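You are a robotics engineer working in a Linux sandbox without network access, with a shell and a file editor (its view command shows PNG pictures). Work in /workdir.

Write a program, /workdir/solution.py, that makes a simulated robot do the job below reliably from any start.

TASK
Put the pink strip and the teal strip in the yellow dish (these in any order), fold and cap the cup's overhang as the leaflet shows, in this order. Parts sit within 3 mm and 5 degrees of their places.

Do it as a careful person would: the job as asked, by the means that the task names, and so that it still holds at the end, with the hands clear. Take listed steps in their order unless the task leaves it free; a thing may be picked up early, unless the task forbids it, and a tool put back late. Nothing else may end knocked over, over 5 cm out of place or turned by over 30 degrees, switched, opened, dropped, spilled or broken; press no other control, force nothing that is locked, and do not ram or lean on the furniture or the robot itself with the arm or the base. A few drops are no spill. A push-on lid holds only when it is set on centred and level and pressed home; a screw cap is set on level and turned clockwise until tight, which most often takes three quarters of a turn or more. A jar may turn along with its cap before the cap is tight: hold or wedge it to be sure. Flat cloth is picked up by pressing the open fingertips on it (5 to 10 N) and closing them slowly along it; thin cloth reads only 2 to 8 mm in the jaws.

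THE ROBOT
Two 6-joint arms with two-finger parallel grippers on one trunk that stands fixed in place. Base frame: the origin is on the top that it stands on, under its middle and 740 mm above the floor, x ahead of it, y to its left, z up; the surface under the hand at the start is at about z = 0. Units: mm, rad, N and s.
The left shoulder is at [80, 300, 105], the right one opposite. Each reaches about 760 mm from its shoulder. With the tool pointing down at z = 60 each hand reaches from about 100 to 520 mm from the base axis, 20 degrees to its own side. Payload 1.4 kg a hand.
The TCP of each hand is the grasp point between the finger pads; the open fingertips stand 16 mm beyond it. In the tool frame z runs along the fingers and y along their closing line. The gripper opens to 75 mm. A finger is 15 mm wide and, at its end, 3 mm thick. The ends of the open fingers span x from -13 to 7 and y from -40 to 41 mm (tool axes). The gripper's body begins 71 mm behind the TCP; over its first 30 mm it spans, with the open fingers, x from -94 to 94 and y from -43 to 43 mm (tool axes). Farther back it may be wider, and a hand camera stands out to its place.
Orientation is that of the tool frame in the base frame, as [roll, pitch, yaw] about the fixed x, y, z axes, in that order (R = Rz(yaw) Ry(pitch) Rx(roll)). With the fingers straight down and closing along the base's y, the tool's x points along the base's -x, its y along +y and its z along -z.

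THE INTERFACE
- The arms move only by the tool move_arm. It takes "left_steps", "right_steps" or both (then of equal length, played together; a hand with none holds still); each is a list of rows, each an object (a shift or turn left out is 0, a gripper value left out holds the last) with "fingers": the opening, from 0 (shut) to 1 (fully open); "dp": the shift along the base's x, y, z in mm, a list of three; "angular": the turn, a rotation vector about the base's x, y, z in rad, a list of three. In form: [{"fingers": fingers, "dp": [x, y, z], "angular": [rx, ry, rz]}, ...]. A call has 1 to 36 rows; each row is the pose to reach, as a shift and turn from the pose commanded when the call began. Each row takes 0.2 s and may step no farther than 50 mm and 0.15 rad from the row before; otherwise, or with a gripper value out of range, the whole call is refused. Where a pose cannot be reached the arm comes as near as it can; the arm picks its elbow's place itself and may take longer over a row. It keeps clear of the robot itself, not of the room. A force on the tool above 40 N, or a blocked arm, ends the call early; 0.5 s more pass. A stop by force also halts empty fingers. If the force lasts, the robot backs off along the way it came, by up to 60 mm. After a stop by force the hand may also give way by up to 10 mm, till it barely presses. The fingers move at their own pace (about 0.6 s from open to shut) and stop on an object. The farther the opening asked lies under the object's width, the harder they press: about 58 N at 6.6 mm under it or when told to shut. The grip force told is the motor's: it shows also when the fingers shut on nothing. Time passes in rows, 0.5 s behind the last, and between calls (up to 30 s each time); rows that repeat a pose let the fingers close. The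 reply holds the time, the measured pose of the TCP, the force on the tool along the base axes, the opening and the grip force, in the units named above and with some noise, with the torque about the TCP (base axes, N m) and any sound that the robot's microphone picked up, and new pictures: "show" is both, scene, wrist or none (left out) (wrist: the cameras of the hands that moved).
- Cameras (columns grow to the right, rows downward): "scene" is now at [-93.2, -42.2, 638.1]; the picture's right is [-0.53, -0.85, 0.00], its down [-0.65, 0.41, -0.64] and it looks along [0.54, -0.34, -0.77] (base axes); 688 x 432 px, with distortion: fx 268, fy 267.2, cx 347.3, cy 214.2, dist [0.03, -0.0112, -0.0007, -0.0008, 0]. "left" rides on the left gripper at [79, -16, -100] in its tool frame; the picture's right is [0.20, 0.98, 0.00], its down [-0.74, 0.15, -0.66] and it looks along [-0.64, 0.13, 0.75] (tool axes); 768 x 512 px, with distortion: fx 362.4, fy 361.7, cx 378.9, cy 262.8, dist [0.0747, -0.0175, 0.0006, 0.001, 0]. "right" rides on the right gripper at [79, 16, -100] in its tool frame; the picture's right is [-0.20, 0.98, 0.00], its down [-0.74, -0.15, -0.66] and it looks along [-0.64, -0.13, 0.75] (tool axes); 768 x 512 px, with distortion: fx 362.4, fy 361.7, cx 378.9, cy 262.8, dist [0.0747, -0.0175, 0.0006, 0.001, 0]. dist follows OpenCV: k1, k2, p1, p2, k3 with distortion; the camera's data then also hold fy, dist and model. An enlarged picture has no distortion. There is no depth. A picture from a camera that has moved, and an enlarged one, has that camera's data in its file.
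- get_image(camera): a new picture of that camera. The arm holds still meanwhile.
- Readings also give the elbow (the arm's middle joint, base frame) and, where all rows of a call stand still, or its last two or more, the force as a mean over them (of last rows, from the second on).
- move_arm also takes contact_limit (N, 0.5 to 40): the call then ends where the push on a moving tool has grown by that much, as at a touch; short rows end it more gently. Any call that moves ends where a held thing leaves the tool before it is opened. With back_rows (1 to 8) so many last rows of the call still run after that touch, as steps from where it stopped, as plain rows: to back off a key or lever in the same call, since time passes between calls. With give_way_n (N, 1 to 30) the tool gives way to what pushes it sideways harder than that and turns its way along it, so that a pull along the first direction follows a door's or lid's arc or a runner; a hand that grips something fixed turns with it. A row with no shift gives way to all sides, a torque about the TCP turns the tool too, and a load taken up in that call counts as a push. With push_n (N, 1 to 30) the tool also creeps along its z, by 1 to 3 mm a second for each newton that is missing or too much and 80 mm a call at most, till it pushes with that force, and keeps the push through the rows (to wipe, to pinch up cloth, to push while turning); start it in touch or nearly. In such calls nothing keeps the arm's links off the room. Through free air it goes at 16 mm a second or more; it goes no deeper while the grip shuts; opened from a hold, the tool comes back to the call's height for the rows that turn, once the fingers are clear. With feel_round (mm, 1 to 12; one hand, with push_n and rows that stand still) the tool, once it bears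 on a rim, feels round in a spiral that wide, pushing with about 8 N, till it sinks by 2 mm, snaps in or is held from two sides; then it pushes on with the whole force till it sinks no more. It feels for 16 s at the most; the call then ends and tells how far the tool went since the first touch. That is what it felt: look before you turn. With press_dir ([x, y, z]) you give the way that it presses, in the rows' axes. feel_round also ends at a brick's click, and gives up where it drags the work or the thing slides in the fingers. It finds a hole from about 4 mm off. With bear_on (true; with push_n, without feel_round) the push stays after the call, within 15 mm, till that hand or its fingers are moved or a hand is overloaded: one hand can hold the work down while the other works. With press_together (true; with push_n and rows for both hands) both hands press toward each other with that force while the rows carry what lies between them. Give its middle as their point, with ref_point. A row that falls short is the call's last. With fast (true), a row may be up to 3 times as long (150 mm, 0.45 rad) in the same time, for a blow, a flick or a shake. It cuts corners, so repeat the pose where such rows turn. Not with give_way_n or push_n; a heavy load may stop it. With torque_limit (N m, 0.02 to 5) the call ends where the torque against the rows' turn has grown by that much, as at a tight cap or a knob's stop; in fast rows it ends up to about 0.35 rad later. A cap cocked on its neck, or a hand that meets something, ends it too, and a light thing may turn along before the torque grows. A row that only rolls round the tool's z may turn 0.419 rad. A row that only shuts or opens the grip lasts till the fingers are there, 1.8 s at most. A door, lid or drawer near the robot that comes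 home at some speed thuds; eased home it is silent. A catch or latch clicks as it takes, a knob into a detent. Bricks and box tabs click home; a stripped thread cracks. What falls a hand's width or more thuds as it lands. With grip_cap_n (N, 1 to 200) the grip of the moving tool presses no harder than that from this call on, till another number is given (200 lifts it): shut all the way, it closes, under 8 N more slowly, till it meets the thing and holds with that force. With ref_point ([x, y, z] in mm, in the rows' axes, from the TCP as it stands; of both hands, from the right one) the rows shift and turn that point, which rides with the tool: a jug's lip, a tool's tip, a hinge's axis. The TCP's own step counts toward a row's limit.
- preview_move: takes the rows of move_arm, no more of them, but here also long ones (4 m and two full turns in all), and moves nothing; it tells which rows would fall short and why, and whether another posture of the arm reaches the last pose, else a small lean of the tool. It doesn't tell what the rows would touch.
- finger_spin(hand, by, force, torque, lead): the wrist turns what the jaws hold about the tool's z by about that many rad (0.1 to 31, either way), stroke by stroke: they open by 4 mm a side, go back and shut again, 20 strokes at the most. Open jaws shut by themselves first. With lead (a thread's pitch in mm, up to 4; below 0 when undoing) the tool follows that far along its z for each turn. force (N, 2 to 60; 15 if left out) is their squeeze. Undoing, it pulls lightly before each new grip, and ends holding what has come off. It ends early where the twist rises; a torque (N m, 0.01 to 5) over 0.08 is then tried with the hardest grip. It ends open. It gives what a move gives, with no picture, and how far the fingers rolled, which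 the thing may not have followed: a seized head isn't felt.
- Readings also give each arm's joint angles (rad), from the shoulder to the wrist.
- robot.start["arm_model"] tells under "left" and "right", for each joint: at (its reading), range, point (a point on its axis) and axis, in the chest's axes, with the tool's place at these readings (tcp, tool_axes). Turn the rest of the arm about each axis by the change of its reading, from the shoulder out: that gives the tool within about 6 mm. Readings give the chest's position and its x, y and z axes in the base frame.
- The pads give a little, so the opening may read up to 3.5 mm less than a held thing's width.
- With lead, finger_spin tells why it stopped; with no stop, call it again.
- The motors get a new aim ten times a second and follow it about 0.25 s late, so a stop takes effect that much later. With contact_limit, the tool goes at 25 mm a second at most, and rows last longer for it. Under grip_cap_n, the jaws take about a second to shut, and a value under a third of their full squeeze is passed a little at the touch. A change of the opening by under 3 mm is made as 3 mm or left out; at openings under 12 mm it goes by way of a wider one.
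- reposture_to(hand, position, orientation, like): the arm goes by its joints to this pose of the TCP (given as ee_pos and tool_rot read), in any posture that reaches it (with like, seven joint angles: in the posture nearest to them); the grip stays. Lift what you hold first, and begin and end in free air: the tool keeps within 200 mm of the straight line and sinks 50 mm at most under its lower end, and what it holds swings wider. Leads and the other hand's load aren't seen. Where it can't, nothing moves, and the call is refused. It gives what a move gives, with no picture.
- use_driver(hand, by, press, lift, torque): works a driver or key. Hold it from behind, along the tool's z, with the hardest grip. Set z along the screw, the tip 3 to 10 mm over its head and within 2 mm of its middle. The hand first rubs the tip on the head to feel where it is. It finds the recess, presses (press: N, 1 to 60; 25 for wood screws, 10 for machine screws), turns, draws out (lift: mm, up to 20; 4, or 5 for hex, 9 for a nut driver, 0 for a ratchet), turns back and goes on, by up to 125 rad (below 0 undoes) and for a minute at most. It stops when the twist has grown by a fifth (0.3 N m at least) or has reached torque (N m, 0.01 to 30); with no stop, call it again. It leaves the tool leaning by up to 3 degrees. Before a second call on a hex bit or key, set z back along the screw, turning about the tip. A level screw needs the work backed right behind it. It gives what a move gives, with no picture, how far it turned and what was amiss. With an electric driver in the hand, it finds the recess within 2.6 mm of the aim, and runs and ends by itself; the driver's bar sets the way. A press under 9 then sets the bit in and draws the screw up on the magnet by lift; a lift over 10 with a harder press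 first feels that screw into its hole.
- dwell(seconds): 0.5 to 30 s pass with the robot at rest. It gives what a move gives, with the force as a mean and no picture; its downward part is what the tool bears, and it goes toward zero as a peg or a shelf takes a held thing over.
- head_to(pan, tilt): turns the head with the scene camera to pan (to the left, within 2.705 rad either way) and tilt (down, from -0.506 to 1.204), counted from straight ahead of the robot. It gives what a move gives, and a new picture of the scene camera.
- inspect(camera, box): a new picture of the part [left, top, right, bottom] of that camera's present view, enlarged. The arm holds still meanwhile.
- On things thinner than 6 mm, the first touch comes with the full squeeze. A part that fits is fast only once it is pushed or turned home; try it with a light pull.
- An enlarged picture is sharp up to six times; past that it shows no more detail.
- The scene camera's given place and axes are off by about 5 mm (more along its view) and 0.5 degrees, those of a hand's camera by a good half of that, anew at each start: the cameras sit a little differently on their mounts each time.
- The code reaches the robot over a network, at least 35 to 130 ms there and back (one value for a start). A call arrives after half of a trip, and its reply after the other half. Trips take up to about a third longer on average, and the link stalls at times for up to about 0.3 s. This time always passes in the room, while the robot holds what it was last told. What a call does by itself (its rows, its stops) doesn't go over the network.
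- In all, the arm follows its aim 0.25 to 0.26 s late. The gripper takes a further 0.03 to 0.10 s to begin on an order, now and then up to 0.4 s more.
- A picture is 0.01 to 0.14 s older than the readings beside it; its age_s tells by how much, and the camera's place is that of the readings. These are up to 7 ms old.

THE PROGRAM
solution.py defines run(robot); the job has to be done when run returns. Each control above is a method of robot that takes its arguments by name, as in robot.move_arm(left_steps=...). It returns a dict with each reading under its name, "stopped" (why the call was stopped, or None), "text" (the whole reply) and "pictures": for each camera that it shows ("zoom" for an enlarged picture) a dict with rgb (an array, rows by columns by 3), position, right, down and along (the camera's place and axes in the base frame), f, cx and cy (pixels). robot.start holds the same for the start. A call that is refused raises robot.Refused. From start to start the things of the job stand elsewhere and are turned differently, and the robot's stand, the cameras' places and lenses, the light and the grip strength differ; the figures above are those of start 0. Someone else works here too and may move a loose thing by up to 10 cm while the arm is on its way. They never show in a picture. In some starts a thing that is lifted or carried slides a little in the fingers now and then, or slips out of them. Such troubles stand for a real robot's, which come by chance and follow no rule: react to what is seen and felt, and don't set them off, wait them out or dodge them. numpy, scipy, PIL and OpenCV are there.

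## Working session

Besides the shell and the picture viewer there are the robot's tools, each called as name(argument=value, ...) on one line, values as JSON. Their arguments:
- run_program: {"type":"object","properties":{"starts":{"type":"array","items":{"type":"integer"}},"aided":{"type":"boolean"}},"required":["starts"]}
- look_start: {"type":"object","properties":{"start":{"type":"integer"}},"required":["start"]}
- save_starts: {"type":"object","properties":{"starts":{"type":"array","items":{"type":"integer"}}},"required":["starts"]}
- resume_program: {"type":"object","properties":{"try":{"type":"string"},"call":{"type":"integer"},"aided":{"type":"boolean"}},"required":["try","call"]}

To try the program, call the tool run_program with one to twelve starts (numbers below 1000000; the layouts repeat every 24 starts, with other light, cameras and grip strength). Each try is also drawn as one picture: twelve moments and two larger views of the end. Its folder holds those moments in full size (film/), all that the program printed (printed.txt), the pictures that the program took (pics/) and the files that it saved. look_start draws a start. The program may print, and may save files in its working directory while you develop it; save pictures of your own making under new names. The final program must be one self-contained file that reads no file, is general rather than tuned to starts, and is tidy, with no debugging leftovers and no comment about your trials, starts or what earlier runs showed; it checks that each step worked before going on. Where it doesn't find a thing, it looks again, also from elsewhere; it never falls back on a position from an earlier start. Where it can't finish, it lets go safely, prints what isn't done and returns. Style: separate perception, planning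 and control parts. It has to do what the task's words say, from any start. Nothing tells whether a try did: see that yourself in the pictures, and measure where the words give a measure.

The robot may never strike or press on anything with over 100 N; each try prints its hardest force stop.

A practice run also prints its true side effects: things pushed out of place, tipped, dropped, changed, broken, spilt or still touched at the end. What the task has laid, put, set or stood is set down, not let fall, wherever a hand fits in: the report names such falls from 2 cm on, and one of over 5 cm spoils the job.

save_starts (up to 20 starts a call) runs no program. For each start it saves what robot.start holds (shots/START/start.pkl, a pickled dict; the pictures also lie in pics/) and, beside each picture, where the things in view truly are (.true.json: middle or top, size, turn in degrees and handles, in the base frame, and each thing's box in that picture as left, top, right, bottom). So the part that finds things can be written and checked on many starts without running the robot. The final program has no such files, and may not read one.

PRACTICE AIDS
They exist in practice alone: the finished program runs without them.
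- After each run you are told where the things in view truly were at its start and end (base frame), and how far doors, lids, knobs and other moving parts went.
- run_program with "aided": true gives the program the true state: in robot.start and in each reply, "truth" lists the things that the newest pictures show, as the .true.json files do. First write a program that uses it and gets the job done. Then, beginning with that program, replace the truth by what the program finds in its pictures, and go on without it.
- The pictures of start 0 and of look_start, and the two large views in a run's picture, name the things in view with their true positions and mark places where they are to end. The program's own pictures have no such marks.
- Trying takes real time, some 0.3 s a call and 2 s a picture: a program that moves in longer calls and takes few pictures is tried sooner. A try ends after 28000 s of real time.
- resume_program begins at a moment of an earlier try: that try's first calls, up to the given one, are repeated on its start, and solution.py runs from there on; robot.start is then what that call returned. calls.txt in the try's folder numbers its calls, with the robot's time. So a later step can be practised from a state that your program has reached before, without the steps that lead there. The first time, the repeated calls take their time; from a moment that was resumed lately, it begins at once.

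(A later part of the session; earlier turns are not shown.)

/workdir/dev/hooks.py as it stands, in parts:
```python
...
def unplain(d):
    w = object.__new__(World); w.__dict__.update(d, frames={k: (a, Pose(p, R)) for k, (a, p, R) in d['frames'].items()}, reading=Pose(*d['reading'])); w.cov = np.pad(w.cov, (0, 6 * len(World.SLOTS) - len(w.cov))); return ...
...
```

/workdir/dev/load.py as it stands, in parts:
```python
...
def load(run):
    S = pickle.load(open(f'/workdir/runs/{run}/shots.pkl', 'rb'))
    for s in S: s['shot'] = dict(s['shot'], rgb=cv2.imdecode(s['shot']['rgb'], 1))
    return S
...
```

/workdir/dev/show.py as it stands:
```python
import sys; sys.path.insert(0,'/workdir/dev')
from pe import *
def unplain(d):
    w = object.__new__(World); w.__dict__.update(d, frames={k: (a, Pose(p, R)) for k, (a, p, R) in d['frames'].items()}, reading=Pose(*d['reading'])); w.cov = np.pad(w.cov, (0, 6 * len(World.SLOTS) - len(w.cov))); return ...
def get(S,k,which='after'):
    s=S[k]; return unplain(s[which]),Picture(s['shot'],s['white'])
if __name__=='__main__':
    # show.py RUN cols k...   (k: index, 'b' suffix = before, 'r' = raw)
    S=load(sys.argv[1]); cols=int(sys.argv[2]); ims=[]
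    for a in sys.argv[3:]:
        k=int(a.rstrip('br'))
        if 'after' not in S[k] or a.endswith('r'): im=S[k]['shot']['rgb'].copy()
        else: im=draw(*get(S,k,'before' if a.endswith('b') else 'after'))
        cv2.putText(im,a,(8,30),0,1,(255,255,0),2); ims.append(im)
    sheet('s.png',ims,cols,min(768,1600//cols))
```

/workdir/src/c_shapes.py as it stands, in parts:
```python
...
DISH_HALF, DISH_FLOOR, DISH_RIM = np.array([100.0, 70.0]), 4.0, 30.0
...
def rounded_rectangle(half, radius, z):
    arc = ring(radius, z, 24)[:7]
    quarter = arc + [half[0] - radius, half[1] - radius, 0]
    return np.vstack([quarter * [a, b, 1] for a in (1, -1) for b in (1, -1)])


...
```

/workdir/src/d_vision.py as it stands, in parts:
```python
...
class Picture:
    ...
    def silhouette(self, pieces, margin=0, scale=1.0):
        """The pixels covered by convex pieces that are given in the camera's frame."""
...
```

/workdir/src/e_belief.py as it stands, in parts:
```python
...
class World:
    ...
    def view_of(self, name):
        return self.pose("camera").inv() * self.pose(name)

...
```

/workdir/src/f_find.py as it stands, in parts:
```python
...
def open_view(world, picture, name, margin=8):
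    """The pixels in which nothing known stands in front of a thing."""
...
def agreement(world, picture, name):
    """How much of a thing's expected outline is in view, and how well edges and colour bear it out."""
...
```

```bash
cd /workdir && cat src/f_find.py
```

```text
# ================================================================ perception: finding and following things

TABLE_LOW, TABLE_HIGH = np.array([120.0, -390.0]), np.array([900.0, 20.0])  # where things are looked for
STANDS_AT = {"peg": 0.0, "rest": 0.0, "dish": BOARD_TOP, "cap": BOARD_TOP, "board": 0.0}
FIRST_SPREAD = {"peg": spread((60, 60, 0.1), 0.05), "cap": spread((60, 60, 2.5), (8, 8, 0)),
                **dict.fromkeys(("rest", "dish", "board"), spread((60, 60, 0.1), (0.05, 0.05, 20)))}
SLIDE_SPREAD = {"cup": spread(2.5, 3), "cap": spread((1.5, 1.5, 3), (5, 5, 0)), **dict.fromkeys(STRIPS, spread((3, 0.3, 3), (2, 10, 2)))}
PRINT_SHAPE, PRINT_STEP, PATCH = (320, 170), 0.5, 28  # the cup's print is kept as a map with 0.5 mm a cell


def white_of(shot, camera):
    """The camera's colour cast, from the grey table top."""
    picture = Picture(shot, np.ones(3))
    spots = corners(np.arange(150, 650, 8), np.arange(-360, -100, 8), (0,))
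    pixels = picture.pixels(camera.inv()(spots))
    colours = picture.colours_at(pixels[picture.holds(picture.frame, pixels)])
    colours = colours[(colours.min(axis=1) > 60) & (colours.min(axis=1) > 0.7 * colours.max(axis=1))]
    return np.median(colours / colours.mean(axis=1, keepdims=True), axis=0) if len(colours) > 50 else np.ones(3)


def grown(mask, radius):
    return cv2.dilate(mask.astype(np.uint8), cv2.getStructuringElement(cv2.MORPH_ELLIPSE, (2 * radius + 1,) * 2)) > 0


def open_view(world, picture, name, margin=8):
    """The pixels in which nothing known stands in front of a thing."""
    def depth(thing):
        return np.inf if thing == "board" else np.linalg.norm(np.vstack(world.seen_from_camera(thing)).mean(axis=0))

    region = picture.frame & ~picture.silhouette(world.seen_from_camera("tool"), margin)
    for other in world.things():
        if other not in world.chain(name) and ({name, "tool"} & set(world.chain(other)) or depth(other) < depth(name)):
            region &= ~picture.silhouette(world.seen_from_camera(other), 2 if other in STRIPS else 4)
    return region


def agreement(world, picture, name):
    """How much of a thing's expected outline is in view, and how well edges and colour bear it out."""
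    shape, region = picture.silhouette(world.seen_from_camera(name)), open_view(world, picture, name)
    rim = grown(shape, 1) & ~shape
    mask = picture.mask(name)
    border = grown(~mask, 2) & (grown(mask, 3) | grown(picture.edges, 1))
    whole = cv2.arcLength(cv2.convexHull(picture.pixels(np.vstack(world.seen_from_camera(name))).astype(np.float32)), True)
    outlined = (rim & region & border).sum() / max((rim & region).sum(), 1)
    coloured = (shape & region & grown(mask, 1)).sum() / max((shape & region).sum(), 1)
    return (rim & region).sum() / max(min(whole, 2500), rim.sum(), 1), min(outlined, coloured * (3 if name == "cap" else 1.3))


def fitted_outlines(world, picture, outlines, widest, noise=0.75, start=None):
    """The belief that brings things' outlines onto the given pixels."""
    outlines = {name: pixels[::1 + len(pixels) // 300] for name, pixels in outlines.items() if len(pixels) > 3}

    def misfit(belief):
        return [np.concatenate(part) for part in zip(*(belief.outline_misfit(picture, *item) for item in outlines.items()))]

    return world.fitted(misfit, widest, noise, 25 * len(outlines), start) if outlines else world


def followed(world, picture, names, widest=40):
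    """The belief after fitting things to the outlines of their colours, near where they are expected."""
    if names == ["cap"]:
        return cap_followed(world, picture)
    fit = world
    for reach in (widest, 8):
        near = {name: open_view(fit, picture, name) & picture.silhouette(fit.seen_from_camera(name), reach) for name in names}
        fit = fitted_outlines(world, picture, {name: picture.outline(picture.mask(name), near[name]) for name in names}, reach, start=fit)
    return fit


def cap_scores(picture, view, shifts, gold, edges):
    """How well the cap, shifted along and tipped about its axes, lays its rims on edges and its wall on its colour."""
    eye = view.inv().p
    ahead, side = np.arctan2(eye[1], eye[0]), np.arccos(CAP_RADIUS / max(np.hypot(*eye[:2]), CAP_RADIUS))
    near, front, ends, far = (np.array([heading(ahead + angle) for angle in angles]) for angles in (
        np.linspace(-side, side, 15), np.linspace(-0.8, 0.8, 9), (-side, side), np.linspace(side, 2 * np.pi - side, 15)))
    turns = Rotation.from_rotvec(np.c_[shifts[:, 3:], np.zeros(len(shifts))]).as_matrix()

    def mean_of(image, directions, radius, *heights):
        points = np.vstack([radius * directions + height * UP for height in heights])
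        pixels = picture.pixels(view(points @ turns.transpose(0, 2, 1) + shifts[:, None, :3]))
        return map_coordinates(image, [pixels[..., 1], pixels[..., 0]], order=1).mean(axis=1)

    steepness = turns[:, :, 2] @ unit(eye - CAP_HEIGHT * UP)  # bare metal loses its colour where it is seen at a graze
    rims = mean_of(edges, near, 29.85, 0, 0, 10.5) * 1.5 + mean_of(edges, near, 28.4, CAP_HEIGHT) / 2 + mean_of(edges, ends, 29.85, 1, 4, 7, 10) + mean_of(edges, far, 28.6, CAP_HEIGHT)
    inside = mean_of(gold, front, 29.85, 2, 5, 8) + np.clip((steepness - 0.37) * 10, -1, 1) * mean_of(gold, far, 18, CAP_HEIGHT) / 2
    outside = mean_of(gold, near, 32, -2) + mean_of(gold, ends, 32.5, 3, 8) + mean_of(gold, far, 32, CAP_HEIGHT + 2)
    return rims + inside - outside / 2


def cap_followed(world, picture):
    """The belief after trying the cap in many likely poses, and then fitting it to the edges round the best."""
    pose, region = world.pose("cap"), open_view(world, picture, "cap", 2)
    slopes = world.slopes("cap", pose([[0, 0, 0]] * 3 + [[0, 1, 0], [-1, 0, 0]]), pose.R.T[[0, 1, 2, 2, 2]])
    slopes[3:] -= slopes[2]
    firmness = np.linalg.inv(slopes @ world.cov @ slopes.T + 1e-6 * np.eye(5))
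    shift, cov = np.zeros(5), 2.5 * np.linalg.inv(firmness + np.diag(spread(8, 10)[:5] ** -2))
    gold, edges = (picture.mask("cap") - 0.5) * region, (np.tanh(picture.contrast / 0.35) - 0.2) * region
    random = np.random.default_rng(0)
    for blur in (4, 3, 2.2, 1.6, 1.2, 0.9, 0.7, 0.7):
        shifts = random.multivariate_normal(shift, cov, 1200)
        scores = cap_scores(picture, world.view_of("cap"), shifts, *(cv2.GaussianBlur(image, (0, 0), blur) for image in (gold, edges)))
        best = shifts[np.argsort(0.01 * ((shifts @ firmness) * shifts).sum(axis=1) - scores)[:60]]
        shift, cov = best.mean(axis=0), 1.8 * np.cov(best.T)
    fit = world.corrected(world.cov @ slopes.T @ firmness @ shift)
    for _ in range(2):
        outline = picture.outline(picture.silhouette(fit.seen_from_camera("cap")), open_view(fit, picture, "cap", 3))
        fit = fitted_outlines(world, picture, {"cap": outline}, 4, 0.6, fit)
    return fit


def with_fingertips(world, picture):
    """The belief after finding the dark fingertips, which tell how the camera sits on the hand."""
    view = world.view_of("tool")
    tips = [view(corners((-22, 14), (y - 12, y + 12), (-2, 24))) for y in (-world.opening / 2, world.opening / 2)]
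    region, value = picture.silhouette(tips), picture.hsv[..., 2]
    dark = value < np.sqrt(np.prod(np.percentile(value[region], (10, 75))))
    return fitted_outlines(world, picture, {"tool": picture.outline(dark, region)}, 20, 0.5)


def on_level(picture, camera, pixels, height):
    """Where pixels' rays meet a level plane."""
    rays = picture.rays(pixels) @ camera.R.T
    return camera.p + rays * (height - camera.p[2]) / np.minimum(rays[..., 2:], -1e-3)


def patches(mask):
    """The largest connected patches of a mask."""
    _, labels, stats, _ = cv2.connectedComponentsWithStats(mask.astype(np.uint8))
    areas = stats[1:, cv2.CC_STAT_AREA]
    return [labels == k + 1 for k in np.argsort(-areas)[:5] if areas[k] > 25]


def rest_by_strips(world, picture):
    """Where the rest may stand, going by the strips on its cup: the teal one lies left of the pink one."""
    strips = [on_level(picture, world.pose("camera"), np.argwhere(patch)[:, ::-1], 75)[:, :2]
              for name in STRIPS for patch in patches(picture.mask(name))[:1]]
    if len(strips) < 2:
        return []
    pink, teal = (strip.mean(axis=0) for strip in strips)
    x, y = np.linalg.eigh(sum(np.cov(strip.T) for strip in strips))[1][:, 1]
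    side = np.sign((teal - pink) @ [-y, x])
    middle = Pose([*(pink + teal) / 2, 0], axis_turn(2, np.arctan2(side * y, side * x) - 0.04))
    return [middle * Pose((along, 0, 0)) for along in (0, -15, 15)]


def searched(world, picture, name):
    """Poses at which a thing's shape covers a patch of its colour, the best first."""
    camera, riders = world.pose("camera"), world.riders(name)
    beneath = () if name == "board" else ("rest", "dish", "board")
    others = [other for other in world.things() if other not in (name, *riders, *beneath)]
    hidden = picture.silhouette(sum((world.seen_from_camera(other) for other in others + ["tool"]), []), 4)
    region = (picture.frame & ~hidden)[::2, ::2]
    mask = picture.mask(name)[::2, ::2] & region
    turns = FIRST_SPREAD[name][5] > 10 * DEG

    def pose_of(x, y, yaw):
        return Pose((x, y, STANDS_AT[name]), axis_turn(2, yaw))

    def overlap(place, patch):
        view = camera.inv() * pose_of(*place)
        shape = picture.silhouette([view(piece) for piece in PIECES[name]], scale=0.5) & region
        wanted = patch | mask & shape
        if name == "rest" and "cup" in riders:
            shape &= ~picture.silhouette([(view * CUP_ON_REST)(PIECES["cup"][0])], scale=0.5)
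        return (shape & wanted).sum() / max((shape | wanted).sum(), 1)

    def climb(place, patch):
        best = overlap(place, patch)
        for size in (24, 12, 6, 3):
            moves = np.diag([size, size, size / 100])[:3 if turns else 2]
            for _ in range(8):
                score, step = max(((overlap(place + move, patch), move) for move in (*moves, *-moves)), key=lambda pair: pair[0])
                if score <= best:
                    break
                best, place = score, place + step
        return best, pose_of(*place[:2], (place[2] + np.pi / 2) % np.pi - np.pi / 2)

    found = []
    for patch in patches(mask):
        height = STANDS_AT[name] + np.vstack(PIECES[name])[:, 2].mean()
        spot = on_level(picture, camera, 2 * np.argwhere(patch).mean(axis=0)[::-1], height)
        if on_table(spot) and unit(camera.p - spot)[2] > 0.2:
            found += [climb(np.r_[spot[:2], yaw], patch) for yaw in (degrees(-60, 60, 40) if turns else [0.0])]
    return [pose for score, pose in sorted(found, key=lambda pair: -pair[0]) if score > 0.55]


def on_table(point):
    return np.all(point[:2] > TABLE_LOW) and np.all(point[:2] < TABLE_HIGH)


def found_anew(world, picture, name):
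    """The belief after finding a thing anywhere in the picture; None if it does not show."""
    first = name not in world.frames
    strips = [strip for strip in STRIPS if name == "rest" and (first or strip in world.riders(name))]
    poses = rest_by_strips(world, picture) if len(strips) == 2 else []
    if not (first and strips):
        poses += searched(world, picture, name)[:3]
    best, found = 0.72, None
    for pose in poses:
        fit = world.copy()
        fit.place(name, None, pose, FIRST_SPREAD[name])
        if first and strips:
            fit.place("cup", "rest", CUP_ON_REST, spread((0.3, 0.3, 1.5), (0.2, 0.2, 3)))
            for strip in strips:
                fit.place(strip, "cup", STRIP_SHAPES[strip].on_cup, spread(0.5, 0.7))
        fit = followed(fit, picture, [*strips, name], 30 if strips else 14)
        shown, shares = np.transpose([agreement(fit, picture, member) for member in (*strips, name)])
        whole = shown[-1] > (0.3 if name in ("rest", "board") else 0.55) and (not first or np.all(shown[:-1] > 0.5))
        if whole and on_table(fit.pose(name).p) and shares.min() > best:
            best, found = shares.min(), fit
    return found


def cup_surface(rows, columns):
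    """Points on the cup's side, from their places in its unrolled print."""
    angle = (np.asarray(columns) - PRINT_SHAPE[1] / 2) * PRINT_STEP / CUP_RADIUS
    return np.stack([CUP_RADIUS * np.cos(angle), CUP_RADIUS * np.sin(angle), (rows - PRINT_SHAPE[0] / 2) * PRINT_STEP], axis=-1)


def unrolled(world, picture):
    """The pattern on the cup's side, laid flat, and where the picture shows it well."""
    view, surface = world.view_of("cup"), cup_surface(*np.indices(PRINT_SHAPE))
    points = view(surface)
    facing = -(unit(points) * ((surface * [1, 1, 0]) @ view.R.T)).sum(axis=-1) / CUP_RADIUS
    pixels = picture.pixels(points)
    shown = (facing > 0.3) & (points[..., 2] < 450 * facing) & picture.holds(open_view(world, picture, "cup"), pixels)
    weight = shown[..., None] * np.ones(3, np.float32)
    shades = cv2.GaussianBlur(np.log(picture.colours_at(pixels) + 12), (0, 0), 1)
    ground = cv2.GaussianBlur(shades * weight, (0, 0), 7) / (cv2.GaussianBlur(weight, (0, 0), 7) + 1e-4)
    return np.clip(shades - ground, -0.4, 0.3) * weight, shown


def peak_of(scores):
    """Where a row of scores is highest, to a part of a step."""
    k = int(np.clip(np.argmax(scores), 1, len(scores) - 2))
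    a, b, c = scores[k - 1:k + 2]
    return k + np.clip((c - a) / max(4 * b - 2 * a - 2 * c, 1e-9), -1, 1)


def print_marks(world, picture, reach):
    """Marks of the cup's remembered print, the pixels at which they show, and how many were in view."""
    (pattern, known), (current, shown) = world.cup_print, unrolled(world, picture)
    current = np.pad(current, ((reach, reach), (reach, reach), (0, 0)))
    places, shifts, tried = [], [], 0
    for row, column in itertools.product(range(0, PRINT_SHAPE[0] - PATCH, 16), range(0, PRINT_SHAPE[1] - PATCH, 14)):
        patch = np.s_[row:row + PATCH, column:column + PATCH]
        if known[patch].mean() > 0.75 and shown[patch].mean() > 0.9 and pattern[patch].std() > 0.06:
            tried += 1
            window = current[row:row + PATCH + 2 * reach, column:column + PATCH + 2 * reach]
            scores = cv2.matchTemplate(window, pattern[patch], cv2.TM_CCOEFF_NORMED)
            if scores.max() > 0.6:
                places.append(np.array([row, column]) + (PATCH - 1) / 2)
                shifts.append([peak_of(scores.max(axis=1)) - reach, peak_of(scores.max(axis=0)) - reach])
    places, shifts = np.reshape(places, (-1, 2)), np.reshape(shifts, (-1, 2))
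    view = world.view_of("cup")
    return cup_surface(*places.T), picture.pixels(view(cup_surface(*(places + shifts).T))), tried


def cup_sides(world, picture):
    """Points on the cup's two straight edges, found within a few pixels of where they are expected."""
    view, region = world.view_of("cup"), open_view(world, picture, "cup")
    eye, steps, found = view.inv().p, np.arange(-4.5, 4.6, 0.5), []
    for side, z in itertools.product((-1, 1), np.arange(-78, 70, 13)):
        angle = np.arctan2(eye[1], eye[0]) + side * np.arccos(CUP_RADIUS / max(np.hypot(*eye[:2]), CUP_RADIUS))
        line = picture.pixels(view(CUP_RADIUS * heading(angle) + np.outer(z + np.arange(0, 13, 0.5), UP)))
        if picture.holds(region, line).all():
            across = unit(line[-1] - line[0])[::-1] * [1, -1]
            colours = picture.colours_at(line[:, None] + steps[:, None] * across)
            strength = np.linalg.norm(np.median(colours[:, 3:] - colours[:, :-3], axis=0), axis=1)
            if strength.max() > 7 and 0 < strength.argmax() < len(strength) - 1:
                found.append(line.mean(axis=0) + (steps[0] + 0.5 * (peak_of(strength) + 1.5)) * across)
    return np.reshape(found, (-1, 2))


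def with_cup(world, picture):
    """The belief after fitting the cup to its print and its sides, how many marks were in view and how many agree."""
    tried = agreeing = 0
    if world.cup_print is not None:
        fit = world
        for reach in (36, 16, 5):
            marks, pixels, tried = print_marks(fit, picture, reach)
            if len(marks) < 5:
                return world, tried, 0
            fit = world.fitted(lambda belief: belief.mark_misfit(picture, "cup", marks, pixels), 90, 1.2, 25, fit)
        agreeing = (np.abs(fit.mark_misfit(picture, "cup", marks, pixels)[0]).reshape(-1, 2).max(axis=1) < 2.5).sum()
        if agreeing < max(5, 0.3 * tried):
            return world, tried, 0
        world = fit
    return fitted_outlines(world, picture, {"cup": cup_sides(world, picture)}, 5, 0.6), tried, agreeing


def remember_print(world, picture, afresh=False):
    """Add what the picture shows of the cup's print to what is known of it, or put it in its stead."""
    pattern, shown = unrolled(world, picture)
    if not afresh:
        old, known = world.cup_print
        pattern, shown = np.where(known[..., None], old, pattern), shown | known
    if shown.mean() > 0.15:
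        world.cup_print = pattern, shown


def lies_in_dish(world, picture, name):
    """Whether a strip's tint shows within the dish's rim."""
    rim = world.view_of("dish")(rounded_rectangle(DISH_HALF - 6, 13, DISH_RIM))
    hue, saturation, _ = picture.hsv[picture.silhouette([rim]) & open_view(world, picture, "dish")].T
    first, last = TINTS[name]
    return (((hue - first) % 360 < last - first) & (saturation > 0.25)).sum() > 25


def tracked(world, picture, name):
    """The belief after fitting a thing near where it is expected. Where that goes badly, it may have slid or been moved."""
    fit, held = followed(world, picture, [name]), name in world.riders("tool")
    shown, share = agreement(fit, picture, name)
    strained = world.surprise(fit, name) > 4
    if (share < 0.85 or strained) and (held or name in STANDS_AT and shown > 0.3):
        loose = world.copy()
        loose.loosen(name, SLIDE_SPREAD[name] if held or world.frames[name][0] else FIRST_SPREAD[name] / 3)
        loose = followed(loose, picture, [name])
        if agreement(loose, picture, name)[1] > (share - 0.02 if strained else max(share + 0.08, 0.85)):
            return loose
    return fit


def observed(world, picture, wanted=None):
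    """The belief after a picture, the things that it showed, and those that were not where expected.

    The wanted thing goes first. It, and things that are unknown or missing, are searched in the whole picture.
    """
    seen, missed = set(), set()
    for name in dict.fromkeys([wanted] * (wanted in COLOURS) + ["peg", "dish", "rest", "cap", *STRIPS]):
        if name in world.frames and agreement(world, picture, name)[0] > (0.35 if name == "dish" else 0.15):
            fit = tracked(world, picture, name)
            shown, share = agreement(fit, picture, name)
            if share > 0.65:
                world = fit
                seen.add(name)
            elif shown > (0.22 if name == "rest" else 0.4):
                missed.add(name)
        sought = name in missed or name not in world.frames or name == wanted and name not in seen
        if sought and name in STANDS_AT and name not in world.riders("tool"):
            fit = found_anew(world, picture, name)
            if fit is not None:
                world = fit
                seen.add(name)
                missed.discard(name)
    if "cup" in world.frames:
        if "cup" in world.riders("tool"):
            world.loosen("cup", SLIDE_SPREAD["cup"])
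        world, tried, agreeing = with_cup(world, picture)
        if agreeing:
            seen.add("cup")
            remember_print(world, picture)
        elif tried > 12:
            missed.add("cup")
    return world, seen, missed
```

```bash
cd /workdir && export PYTHONPATH=$PYTHONPATH:dev && cat dev/st.py dev/v.py exp/t_indish.py; python dev/v.py 2 047_start138:12r 047_start138:13r 047_start138:14r 047_start138:15r
```

```text
import sys; sys.path.insert(0,'/workdir/dev')
from show import *
def state(pattern):
    f=sorted(glob.glob('/workdir/runs/'+pattern))[-1]; return unplain(pickle.load(open(f,'rb'))['world'])
def I(v): return np.round(v).astype(int)
def why(sp,q,allow,m):
    keep=sp.solids; bad=[]
    for nm in sorted(set(n for n,_ in keep)):
        sp.solids=[x for x in keep if x[0]==nm]
        if sp.clearance(q,allow)<m: bad.append('%s %.0f'%(nm,sp.clearance(q,allow)))
    sp.solids=keep; return bad
from st import *
ims=[]
for a in sys.argv[2:]:
    run,k=a.split(':'); S=load(run); kk=int(k.rstrip('br'))
    im=S[kk]['shot']['rgb'].copy() if k.endswith('r') or 'after' not in S[kk] else draw(*get(S,kk,'before' if k.endswith('b') else 'after'))
    cv2.putText(im,a,(8,30),0,1,(255,255,0),2); ims.append(im)
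cols=int(sys.argv[1]); sheet('s.png',ims,cols,min(768,1500//cols))
from st import *
for run in sorted(glob.glob('/workdir/runs/046_*'))+sorted(glob.glob('/workdir/runs/027_*')):
    run=run.split('/')[-1]; S=load(run); o=[]
    for k in range(len(S)):
        if 'after' not in S[k]: continue
        w=unplain(S[k]['after'])
        if 'dish' not in w.frames or 'rest' not in w.frames or np.linalg.norm(w.view_of('dish').p)>440: continue
        w,p=get(S,k)
        if agreement(w,p,'dish')[0]<0.55: continue
        o.append(' '.join(('%s%s'%(n[0],'?' if n in w.frames else '!') if lies_in_dish(w,p,n)==(n in w.frames) else '.') for n in STRIPS).replace(' ',''))
    print(run,' '.join(o))
```

View /workdir/view/s.png

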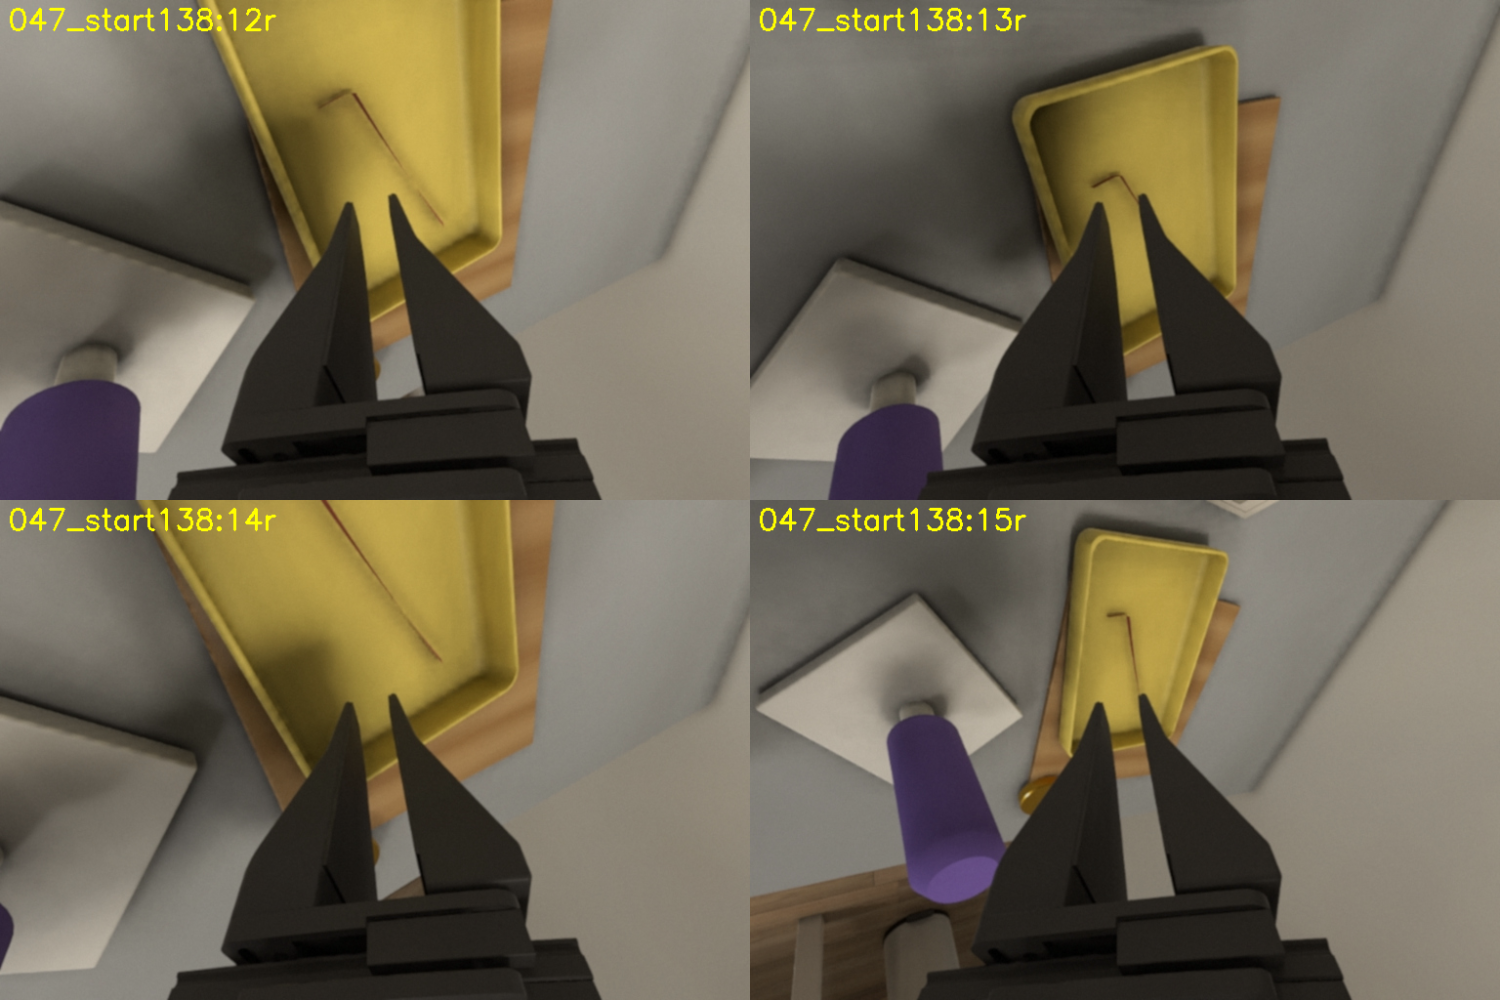

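```bash
cd /workdir && export PYTHONPATH=$PYTHONPATH:dev && grep -n "TINTS\|^COLOURS" -A0 src/*.py | cut -c1-260; sed -n '/^COLOURS/,/^$/p' src/d_vision.py | cut -c1-220; cat > exp/t_indish2.py <<'EOF'
from st import *
import sys
for run in sorted(glob.glob('/workdir/runs/046_*'))+sorted(glob.glob('/workdir/runs/047_*')):
    run=run.split('/')[-1]; S=load(run); res={0:[],1:[]}; rt={0:[],1:[]}
    for k in range(min(len(S),34)):
        if 'after' not in S[k]: continue
        w=unplain(S[k]['after'])
        if 'dish' not in w.frames or 'rest' not in w.frames or np.linalg.norm(w.view_of('dish').p)>440: continue
        w,p=get(S,k)
        if agreement(w,p,'dish')[0]<0.45: continue
        rim = w.view_of("dish")(rounded_rectangle(DISH_HALF - 6, 13, DISH_RIM))
        hue, sat, _ = p.hsv[p.silhouette([rim]) & open_view(w, p, "dish")].T
        if len(hue)<100: continue
        d=(hue-np.median(hue)+180)%360-180
        res[int('pink' not in w.frames)].append('%d/%d'%(((d<-10)&(d>-90)&(sat>.25)).sum(),((d<-14)&(d>-90)&(sat>.25)).sum()))
        rt[int('teal' not in w.frames)].append('%d'%(((d>25)&(d<160)&(sat>.2)).sum()))
    print(run[4:],'P out',' '.join(res[0]),'| in',' '.join(res[1][:5]),'|| T out',' '.join(rt[0]),'| in',' '.join(rt[1][:3]))
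EOF
python exp/t_indish2.py
```

```text
src/d_vision.py:6:COLOURS = {"peg": (240, 292, 0.28, 1.0, 0.08), "dish": (43, 68, 0.36, 1.0, 0.15), "rest": (22, 41, 0.30, 0.64, 0.13),
--
src/d_vision.py:9:TINTS = {"pink": (-45, 30), "teal": (85, 195)}  # the hues of a strip where it blends with the yellow dish
--
src/f_find.py:308:    first, last = TINTS[name]
COLOURS = {"peg": (240, 292, 0.28, 1.0, 0.08), "dish": (43, 68, 0.36, 1.0, 0.15), "rest": (22, 41, 0.30, 0.64, 0.13),
           "board": (22, 41, 0.25, 0.68, 0.13), "cap": (26, 44, 0.65, 1.0, 0.10), "pink": (320, 347, 0.28, 1.0, 0.15),
           "teal": (163, 188, 0.35, 1.0, 0.10)}
TINTS = {"pink": (-45, 30), "teal": (85, 195)}  # the hues of a strip where it blends with the yellow dish

start104 P out 0/0 | in 1044/959 || T out 0 0 | in 
start105 P out 0/0 | in 265/182 || T out 0 0 | in 
start107 P out 0/0 0/0 | in 902/799 || T out 0 0 0 | in 
start108 P out 0/0 0/0 | in 489/345 || T out 0 0 0 | in 
start109 P out 0/0 0/0 | in 640/501 || T out 0 0 0 | in 
start111 P out 0/0 0/0 | in 374/280 || T out 0 0 0 | in 
start113 P out 0/0 0/0 0/0 | in 473/334 || T out 0 0 0 0 | in 
start114 P out 0/0 0/0 | in 201/148 || T out 0 0 0 | in 
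start115 P out 0/0 0/0 | in 347/271 || T out 0 0 0 | in 
start99 P out 0/0 0/0 | in 0/0 699/573 || T out 0 0 0 0 | in 
start120 P out 0/0 | in 474/356 694/544 434/319 || T out 0 0 0 | in 1407
start121 P out 0/0 | in 874/734 444/319 498/387 || T out 0 0 0 | in 1157
start122 P out 0/0 0/0 | in 303/159 306/185 410/270 || T out 0 0 0 0 | in 1301
start124 P out 0/0 | in 409/313 753/620 378/279 2/0 || T out 0 0 0 | in 179 210
start125 P out 0/0 0/0 | in 404/334 765/623 360/314 487/396 || T out 0 0 0 0 | in 1363 1083
start126 P out 0/0 0/0 | in 715/527 334/210 222/159 || T out 0 0 0 0 | in 1356
start127 P out 0/0 | in 565/444 773/643 573/456 || T out 0 0 0 | in 1487
start132 P out 0/0 | in 525/420 366/285 365/240 467/376 || T out 0 0 0 0 | in 1089
start137 P out 0/0 | in 815/650 398/292 258/165 || T out 0 0 0 | in 1279
start138 P out 0/0 0/0 | in 64/0 109/29 || T out 0 0 0 0 | in 
```

```bash
cd /workdir && grep -n "rake_cap\|fold_tabs\|put_cup" runs/047_start124/log.txt | head; sed -n '/> put_cup/,$p' runs/047_start124/log.txt | grep -v "^ *> go\|^ *< go" | cut -c1-150 | head -90
```

```text
119:CHECKPOINT put_cup_cup_75 75
120: > put_cup cup
121:  > rake_cap
148:CHECKPOINT fold_tabs__93 93
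149:> fold_tabs
 > put_cup cup
  > rake_cap
   > examine cap 280
      #76 t168 r26 p [ 669.2 -271.6  179.9] w 53.4/58 F [ 0.  0. -1.] off [-2.3  1.8 -5.8] dq [ 0 -3  9  5 -9  7]
    pic 29 #77 dish(4.7,0.9) cap(5.0,0.7) cup(0.8,0.4) 
      #78 t175 r27 p [ 792.2 -330.1  187. ] w 53.4/58 F [10.  0. -0.] off [ -2.2  -0.5 -12. ] dq [ 0  0  6 19  4 -1]
      #79 t176 r2 p [ 793.1 -326.6  191. ] w 53.4/58 F [ 6.  1. -2.] off [ -1.9  -0.2 -14.1] dq [ 1  1  4 23  3 -2]
      #80 t177 r2 p [ 793.6 -326.2  193.6] w 53.4/58 F [-2. -1. -3.] off [ -1.3   0.1 -13.1] dq [ 0  3  0 23 -1 -1]
      #81 t184 r31 p [ 750.5 -303.   192.8] w 53.4/57 F [ 5. -0. -3.] off [ -1.7  -0.  -13.1] dq [ 1  2  1 25  4  0]
   > examine cap 280
      #82 t189 r25 p [ 683.5 -288.   197.8] w 53.7/58 F [ 5. -0. -0.] off [-4.1  0.3 -8.8] dq [-1  0  6 11 -7  6]
    pic 30 #83 cap(15.0,1.6) cup(0.4,0.4) 
      #84 t194 r16 p [ 509.2 -139.   327.7] w 53.7/58 F [-1. -2. -3.] off [ -3.1  -0.9 -10.9] dq [-1  1  4 17 -4  7]
    pic 31 #85 peg(0.9,0.2) cup(0.3,0.4) 
      #86 t201 r22 p [507.5 -95.6 347.7] w 53.7/58 F [2. 0. 1.] off [ -2.6  -0.6 -10.4] dq [ 0  0  0 25 -3 -3]
    pic 32 #87 cup(1.0,1.1) 
      #88 t202 r2 p [507.9 -95.5 347.4] w 53.7/58 F [-2. -1. -4.] off [ -2.1  -0.7 -10.2] dq [ 1  0  3 19  3 -3]
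      #89 t211 r25 p [509.2 -93.7 170.1] w 53.4/58 F [-1.  1.  4.] off [0.6 1.4 8.2] dq [  1  -3  -2 -10  -1   5]
    pic 33 #90 
      #91 t213 r4 p [508.6 -94.1 166.3] w 74.4/0 F [-2. -0.  1.] off [0.  1.  4.4] dq [ 0 -2 -1 -5 -3  5]
  > back_off 70
      #92 t215 r7 p [ 448.6 -123.5  178.4] w 74.4/0 F [ 1.  1. -1.] off [ 0.2 -0.1 -0.7] dq [0 1 0 1 1 0]
    pic 34 #93 cup(3.9,0.6) 
CHECKPOINT fold_tabs__93 93
> fold_tabs
      #94 t224 r32 p [ 493.8 -102.   256.8] w 0.0/44 F [-1.  0. -0.] off [ 0.2 -0.3  0.7] dq [-1 -1  0 -1 -1 -1]
 > fold_tab 0.39269908169872414 0
      #95 t225 r4 p [ 480.2 -123.8  231.5] w 0.0/43 F [5. 2. 3.] off [-0.2 -0.2 -0.2] dq [ 0  1 -1  2  2  1]
    pic 35 #96 dish(18.2,1.5) cap(5.0,2.4) MISSED {'cup'}
      #97 t232 r26 p [487.9 -99.5 233.8] w 0.0/43 F [-1. -1. -1.] off [ 0.2 -0.4  0.4] dq [ 0  1 -2  2  1  1]
 < fold_tab False
 > fold_tab 1.9634954084936207 0
      #98 t233 r5 p [ 529.2 -113.5  233.3] w 0.0/44 F [-2. -0. -0.] off [-0.5 -0.6  0.1] dq [ 0 -2  3 -1  3  3]
    pic 36 #99 dish(7.5,0.9) cap(8.6,0.9) 
      #100 t240 r25 p [514.7 -97.9 231.5] w 0.0/43 F [-3. -1. -2.] off [-0.3  0.1  0.3] dq [ 0 -3  5 -4  0  0] | heard: click
 > fold_tab 3.5342917352885173 0
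      #101 t241 r5 p [525.8 -59.8 231.9] w 0.0/43 F [-3. -1. -2.] off [-1.4  0.1  0.5] dq [ 1 -8 14 -8 -1 -1]
    pic 37 #102 
      #103 t247 r24 p [514.8 -77.7 231.9] w 0.0/44 F [-4. -2. -2.] off [0.2 0.2 0.3] dq [ 0 -2  4 -5  0  0] | heard: click
 > fold_tab 5.105088062083414 0
      #104 t248 r5 p [474.7 -67.  229.6] w 0.0/44 F [3. 1. 2.] off [-0.3 -0.1 -2. ] dq [-1  0  4 -2 -3 -1]
    pic 38 #105 dish(14.6,0.8) cap(14.3,0.8) MISSED {'cup'}
      #106 t255 r27 p [487.  -71.9 231.1] w 0.0/44 F [-3. -2. -2.] off [-0.   0.3  0.4] dq [1 0 0 0 1 1]
 < fold_tab False
 > fold_tab 1.1780972450961724 0
      #107 t257 r6 p [ 505.1 -124.   230.7] w 0.0/44 F [-2.  0. -1.] off [ 0.1 -0.6 -0.4] dq [-1  1 -2  2 -1  1]
    pic 39 #108 dish(6.4,0.9) cap(7.3,0.9) MISSED {'cup'}
      #109 t263 r25 p [ 501.7 -102.   231.9] w 0.0/44 F [-3. -2. -2.] off [-0.6 -0.3  0.6] dq [-1 -2  2 -1 -3 -2]
 < fold_tab False
 > fold_tab 2.748893571891069 0
      #110 t265 r5 p [539.1 -83.4 232.1] w 0.0/44 F [-7. -4. -6.] off [-0.4 -0.   0.8] dq [ 1 -3  5 -3  2  1]
    pic 40 #111 cap(9.4,0.9) 
      #112 t271 r25 p [517.4 -83.1 229.8] w 0.0/44 F [-3. -2. -2.] off [ 0.2 -0.   0.3] dq [-1 -1  1 -1 -3 -1]
 < fold_tab False
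 > fold_tab 4.319689898685966 0
      #113 t273 r5 p [497.5 -49.3 229.3] w 0.0/44 F [2. 1. 1.] off [-0.8  0.3 -0.8] dq [ 0  0  2  0 -1  0]
    pic 41 #114 cap(7.4,0.6) MISSED {'cup'}
      #115 t279 r25 p [498.9 -67.7 230.1] w 0.0/44 F [-4. -2. -2.] off [-0.3  0.6  0.4] dq [ 1 -1  1 -1  2  2]
 < fold_tab False
 > fold_tab 5.8904862254808625 0
      #116 t280 r5 p [463.2 -90.5 229.8] w 0.0/44 F [2. 2. 1.] off [-0.8  0.  -0.5] dq [0 0 0 2 0 2]
    pic 42 #117 dish(8.7,1.0) cap(9.4,1.0) MISSED {'cup'}
      #118 t286 r25 p [482.3 -84.  232.9] w 0.0/44 F [-3. -1. -2.] off [-0.1  1.1  0.5] dq [ 2 -1  1 -2  2  0] | heard: click
 > fold_tab 0.39269908169872414 2
      #119 t288 r4 p [ 476.1 -115.8  230.5] w 0.0/44 F [2. 2. 3.] off [-0.7 -0.5 -1.6] dq [ 0 -1  4 -1  1  2]
    pic 43 #120 dish(8.3,0.7) cap(8.2,0.7) MISSED {'cup'}
      #121 t294 r24 p [486.9 -97.  233.4] w 0.0/44 F [-3. -1. -3.] off [-0.5 -0.4  0.6] dq [ 0 -4  5 -3  2  0]
 < fold_tab False
 > fold_tab 5.105088062083414 2
      #122 t296 r5 p [469.9 -62.1 232.3] w 0.0/44 F [ 1.  1. -0.] off [-0.8 -0.4  0.2] dq [ 0 -4  5 -3 -1 -2]
    pic 44 #123 dish(6.8,0.5) cap(7.1,0.5) MISSED {'cup'}
      #124 t302 r25 p [487.  -71.  231.6] w 0.0/44 F [-2. -2. -3.] off [0.1 0.6 0.1] dq [ 1  0  0 -1  2 -1]
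 < fold_tab False
 > fold_tab 1.1780972450961724 2
      #125 t304 r6 p [ 504.9 -123.7  230.6] w 0.0/44 F [-4. -2. -4.] off [-0.1 -0.9 -1. ] dq [-1  0  1  0  0 -1]
    pic 45 #126 dish(6.8,0.7) cap(7.4,0.7) MISSED {'cup'}
      #127 t310 r25 p [ 501.9 -100.   231. ] w 0.0/43 F [-3. -1. -2.] off [-0.1  0.2  0.4] dq [ 0 -2  3 -3 -2 -1]
 < fold_tab False
 > fold_tab 2.748893571891069 2
      #128 t311 r5 p [538.7 -82.2 230.9] w 0.0/44 F [-4. -2. -1.] off [-0.3 -0.6  0.4] dq [-1 -6 10 -7 -2 -1]
    pic 46 #129 cap(7.2,0.7) 
      #130 t317 r24 p [517.4 -82.9 230. ] w 0.0/44 F [-3. -2. -1.] off [-0.3 -0.3  0.2] dq [-1 -2  3 -2 -3 -1]
 < fold_tab False
 > fold_tab 4.319689898685966 2
      #131 t319 r5 p [497.5 -48.9 228.7] w 0.0/44 F [-1. -0. -1.] off [-0.7 -0.3 -1.3] dq [ 0 -2  6 -3  1  0]
    pic 47 #132 cap(6.6,0.6) MISSED {'cup'}
      #133 t325 r25 p [499.6 -67.6 229.9] w 0.0/44 F [-4. -2. -3.] off [0.  0.3 0.2] dq [ 0  0  0 -1 -1  1]
 < fold_tab False
 > fold_tab 0.39269908169872414 4
      #134 t327 r6 p [ 477.6 -116.   229.6] w 0.0/44 F [6. 2. 4.] off [-0.3 -0.3 -0.9] dq [ 0  2 -2  4  0  2]
```

```bash
cd /workdir && export PYTHONPATH=$PYTHONPATH:dev && python dev/v.py 3 047_start124:29 047_start124:30 047_start124:31 047_start124:32 047_start124:33 047_start124:34 047_start124:35b 047_start124:35 047_start124:38
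```

```text
(no output)
```

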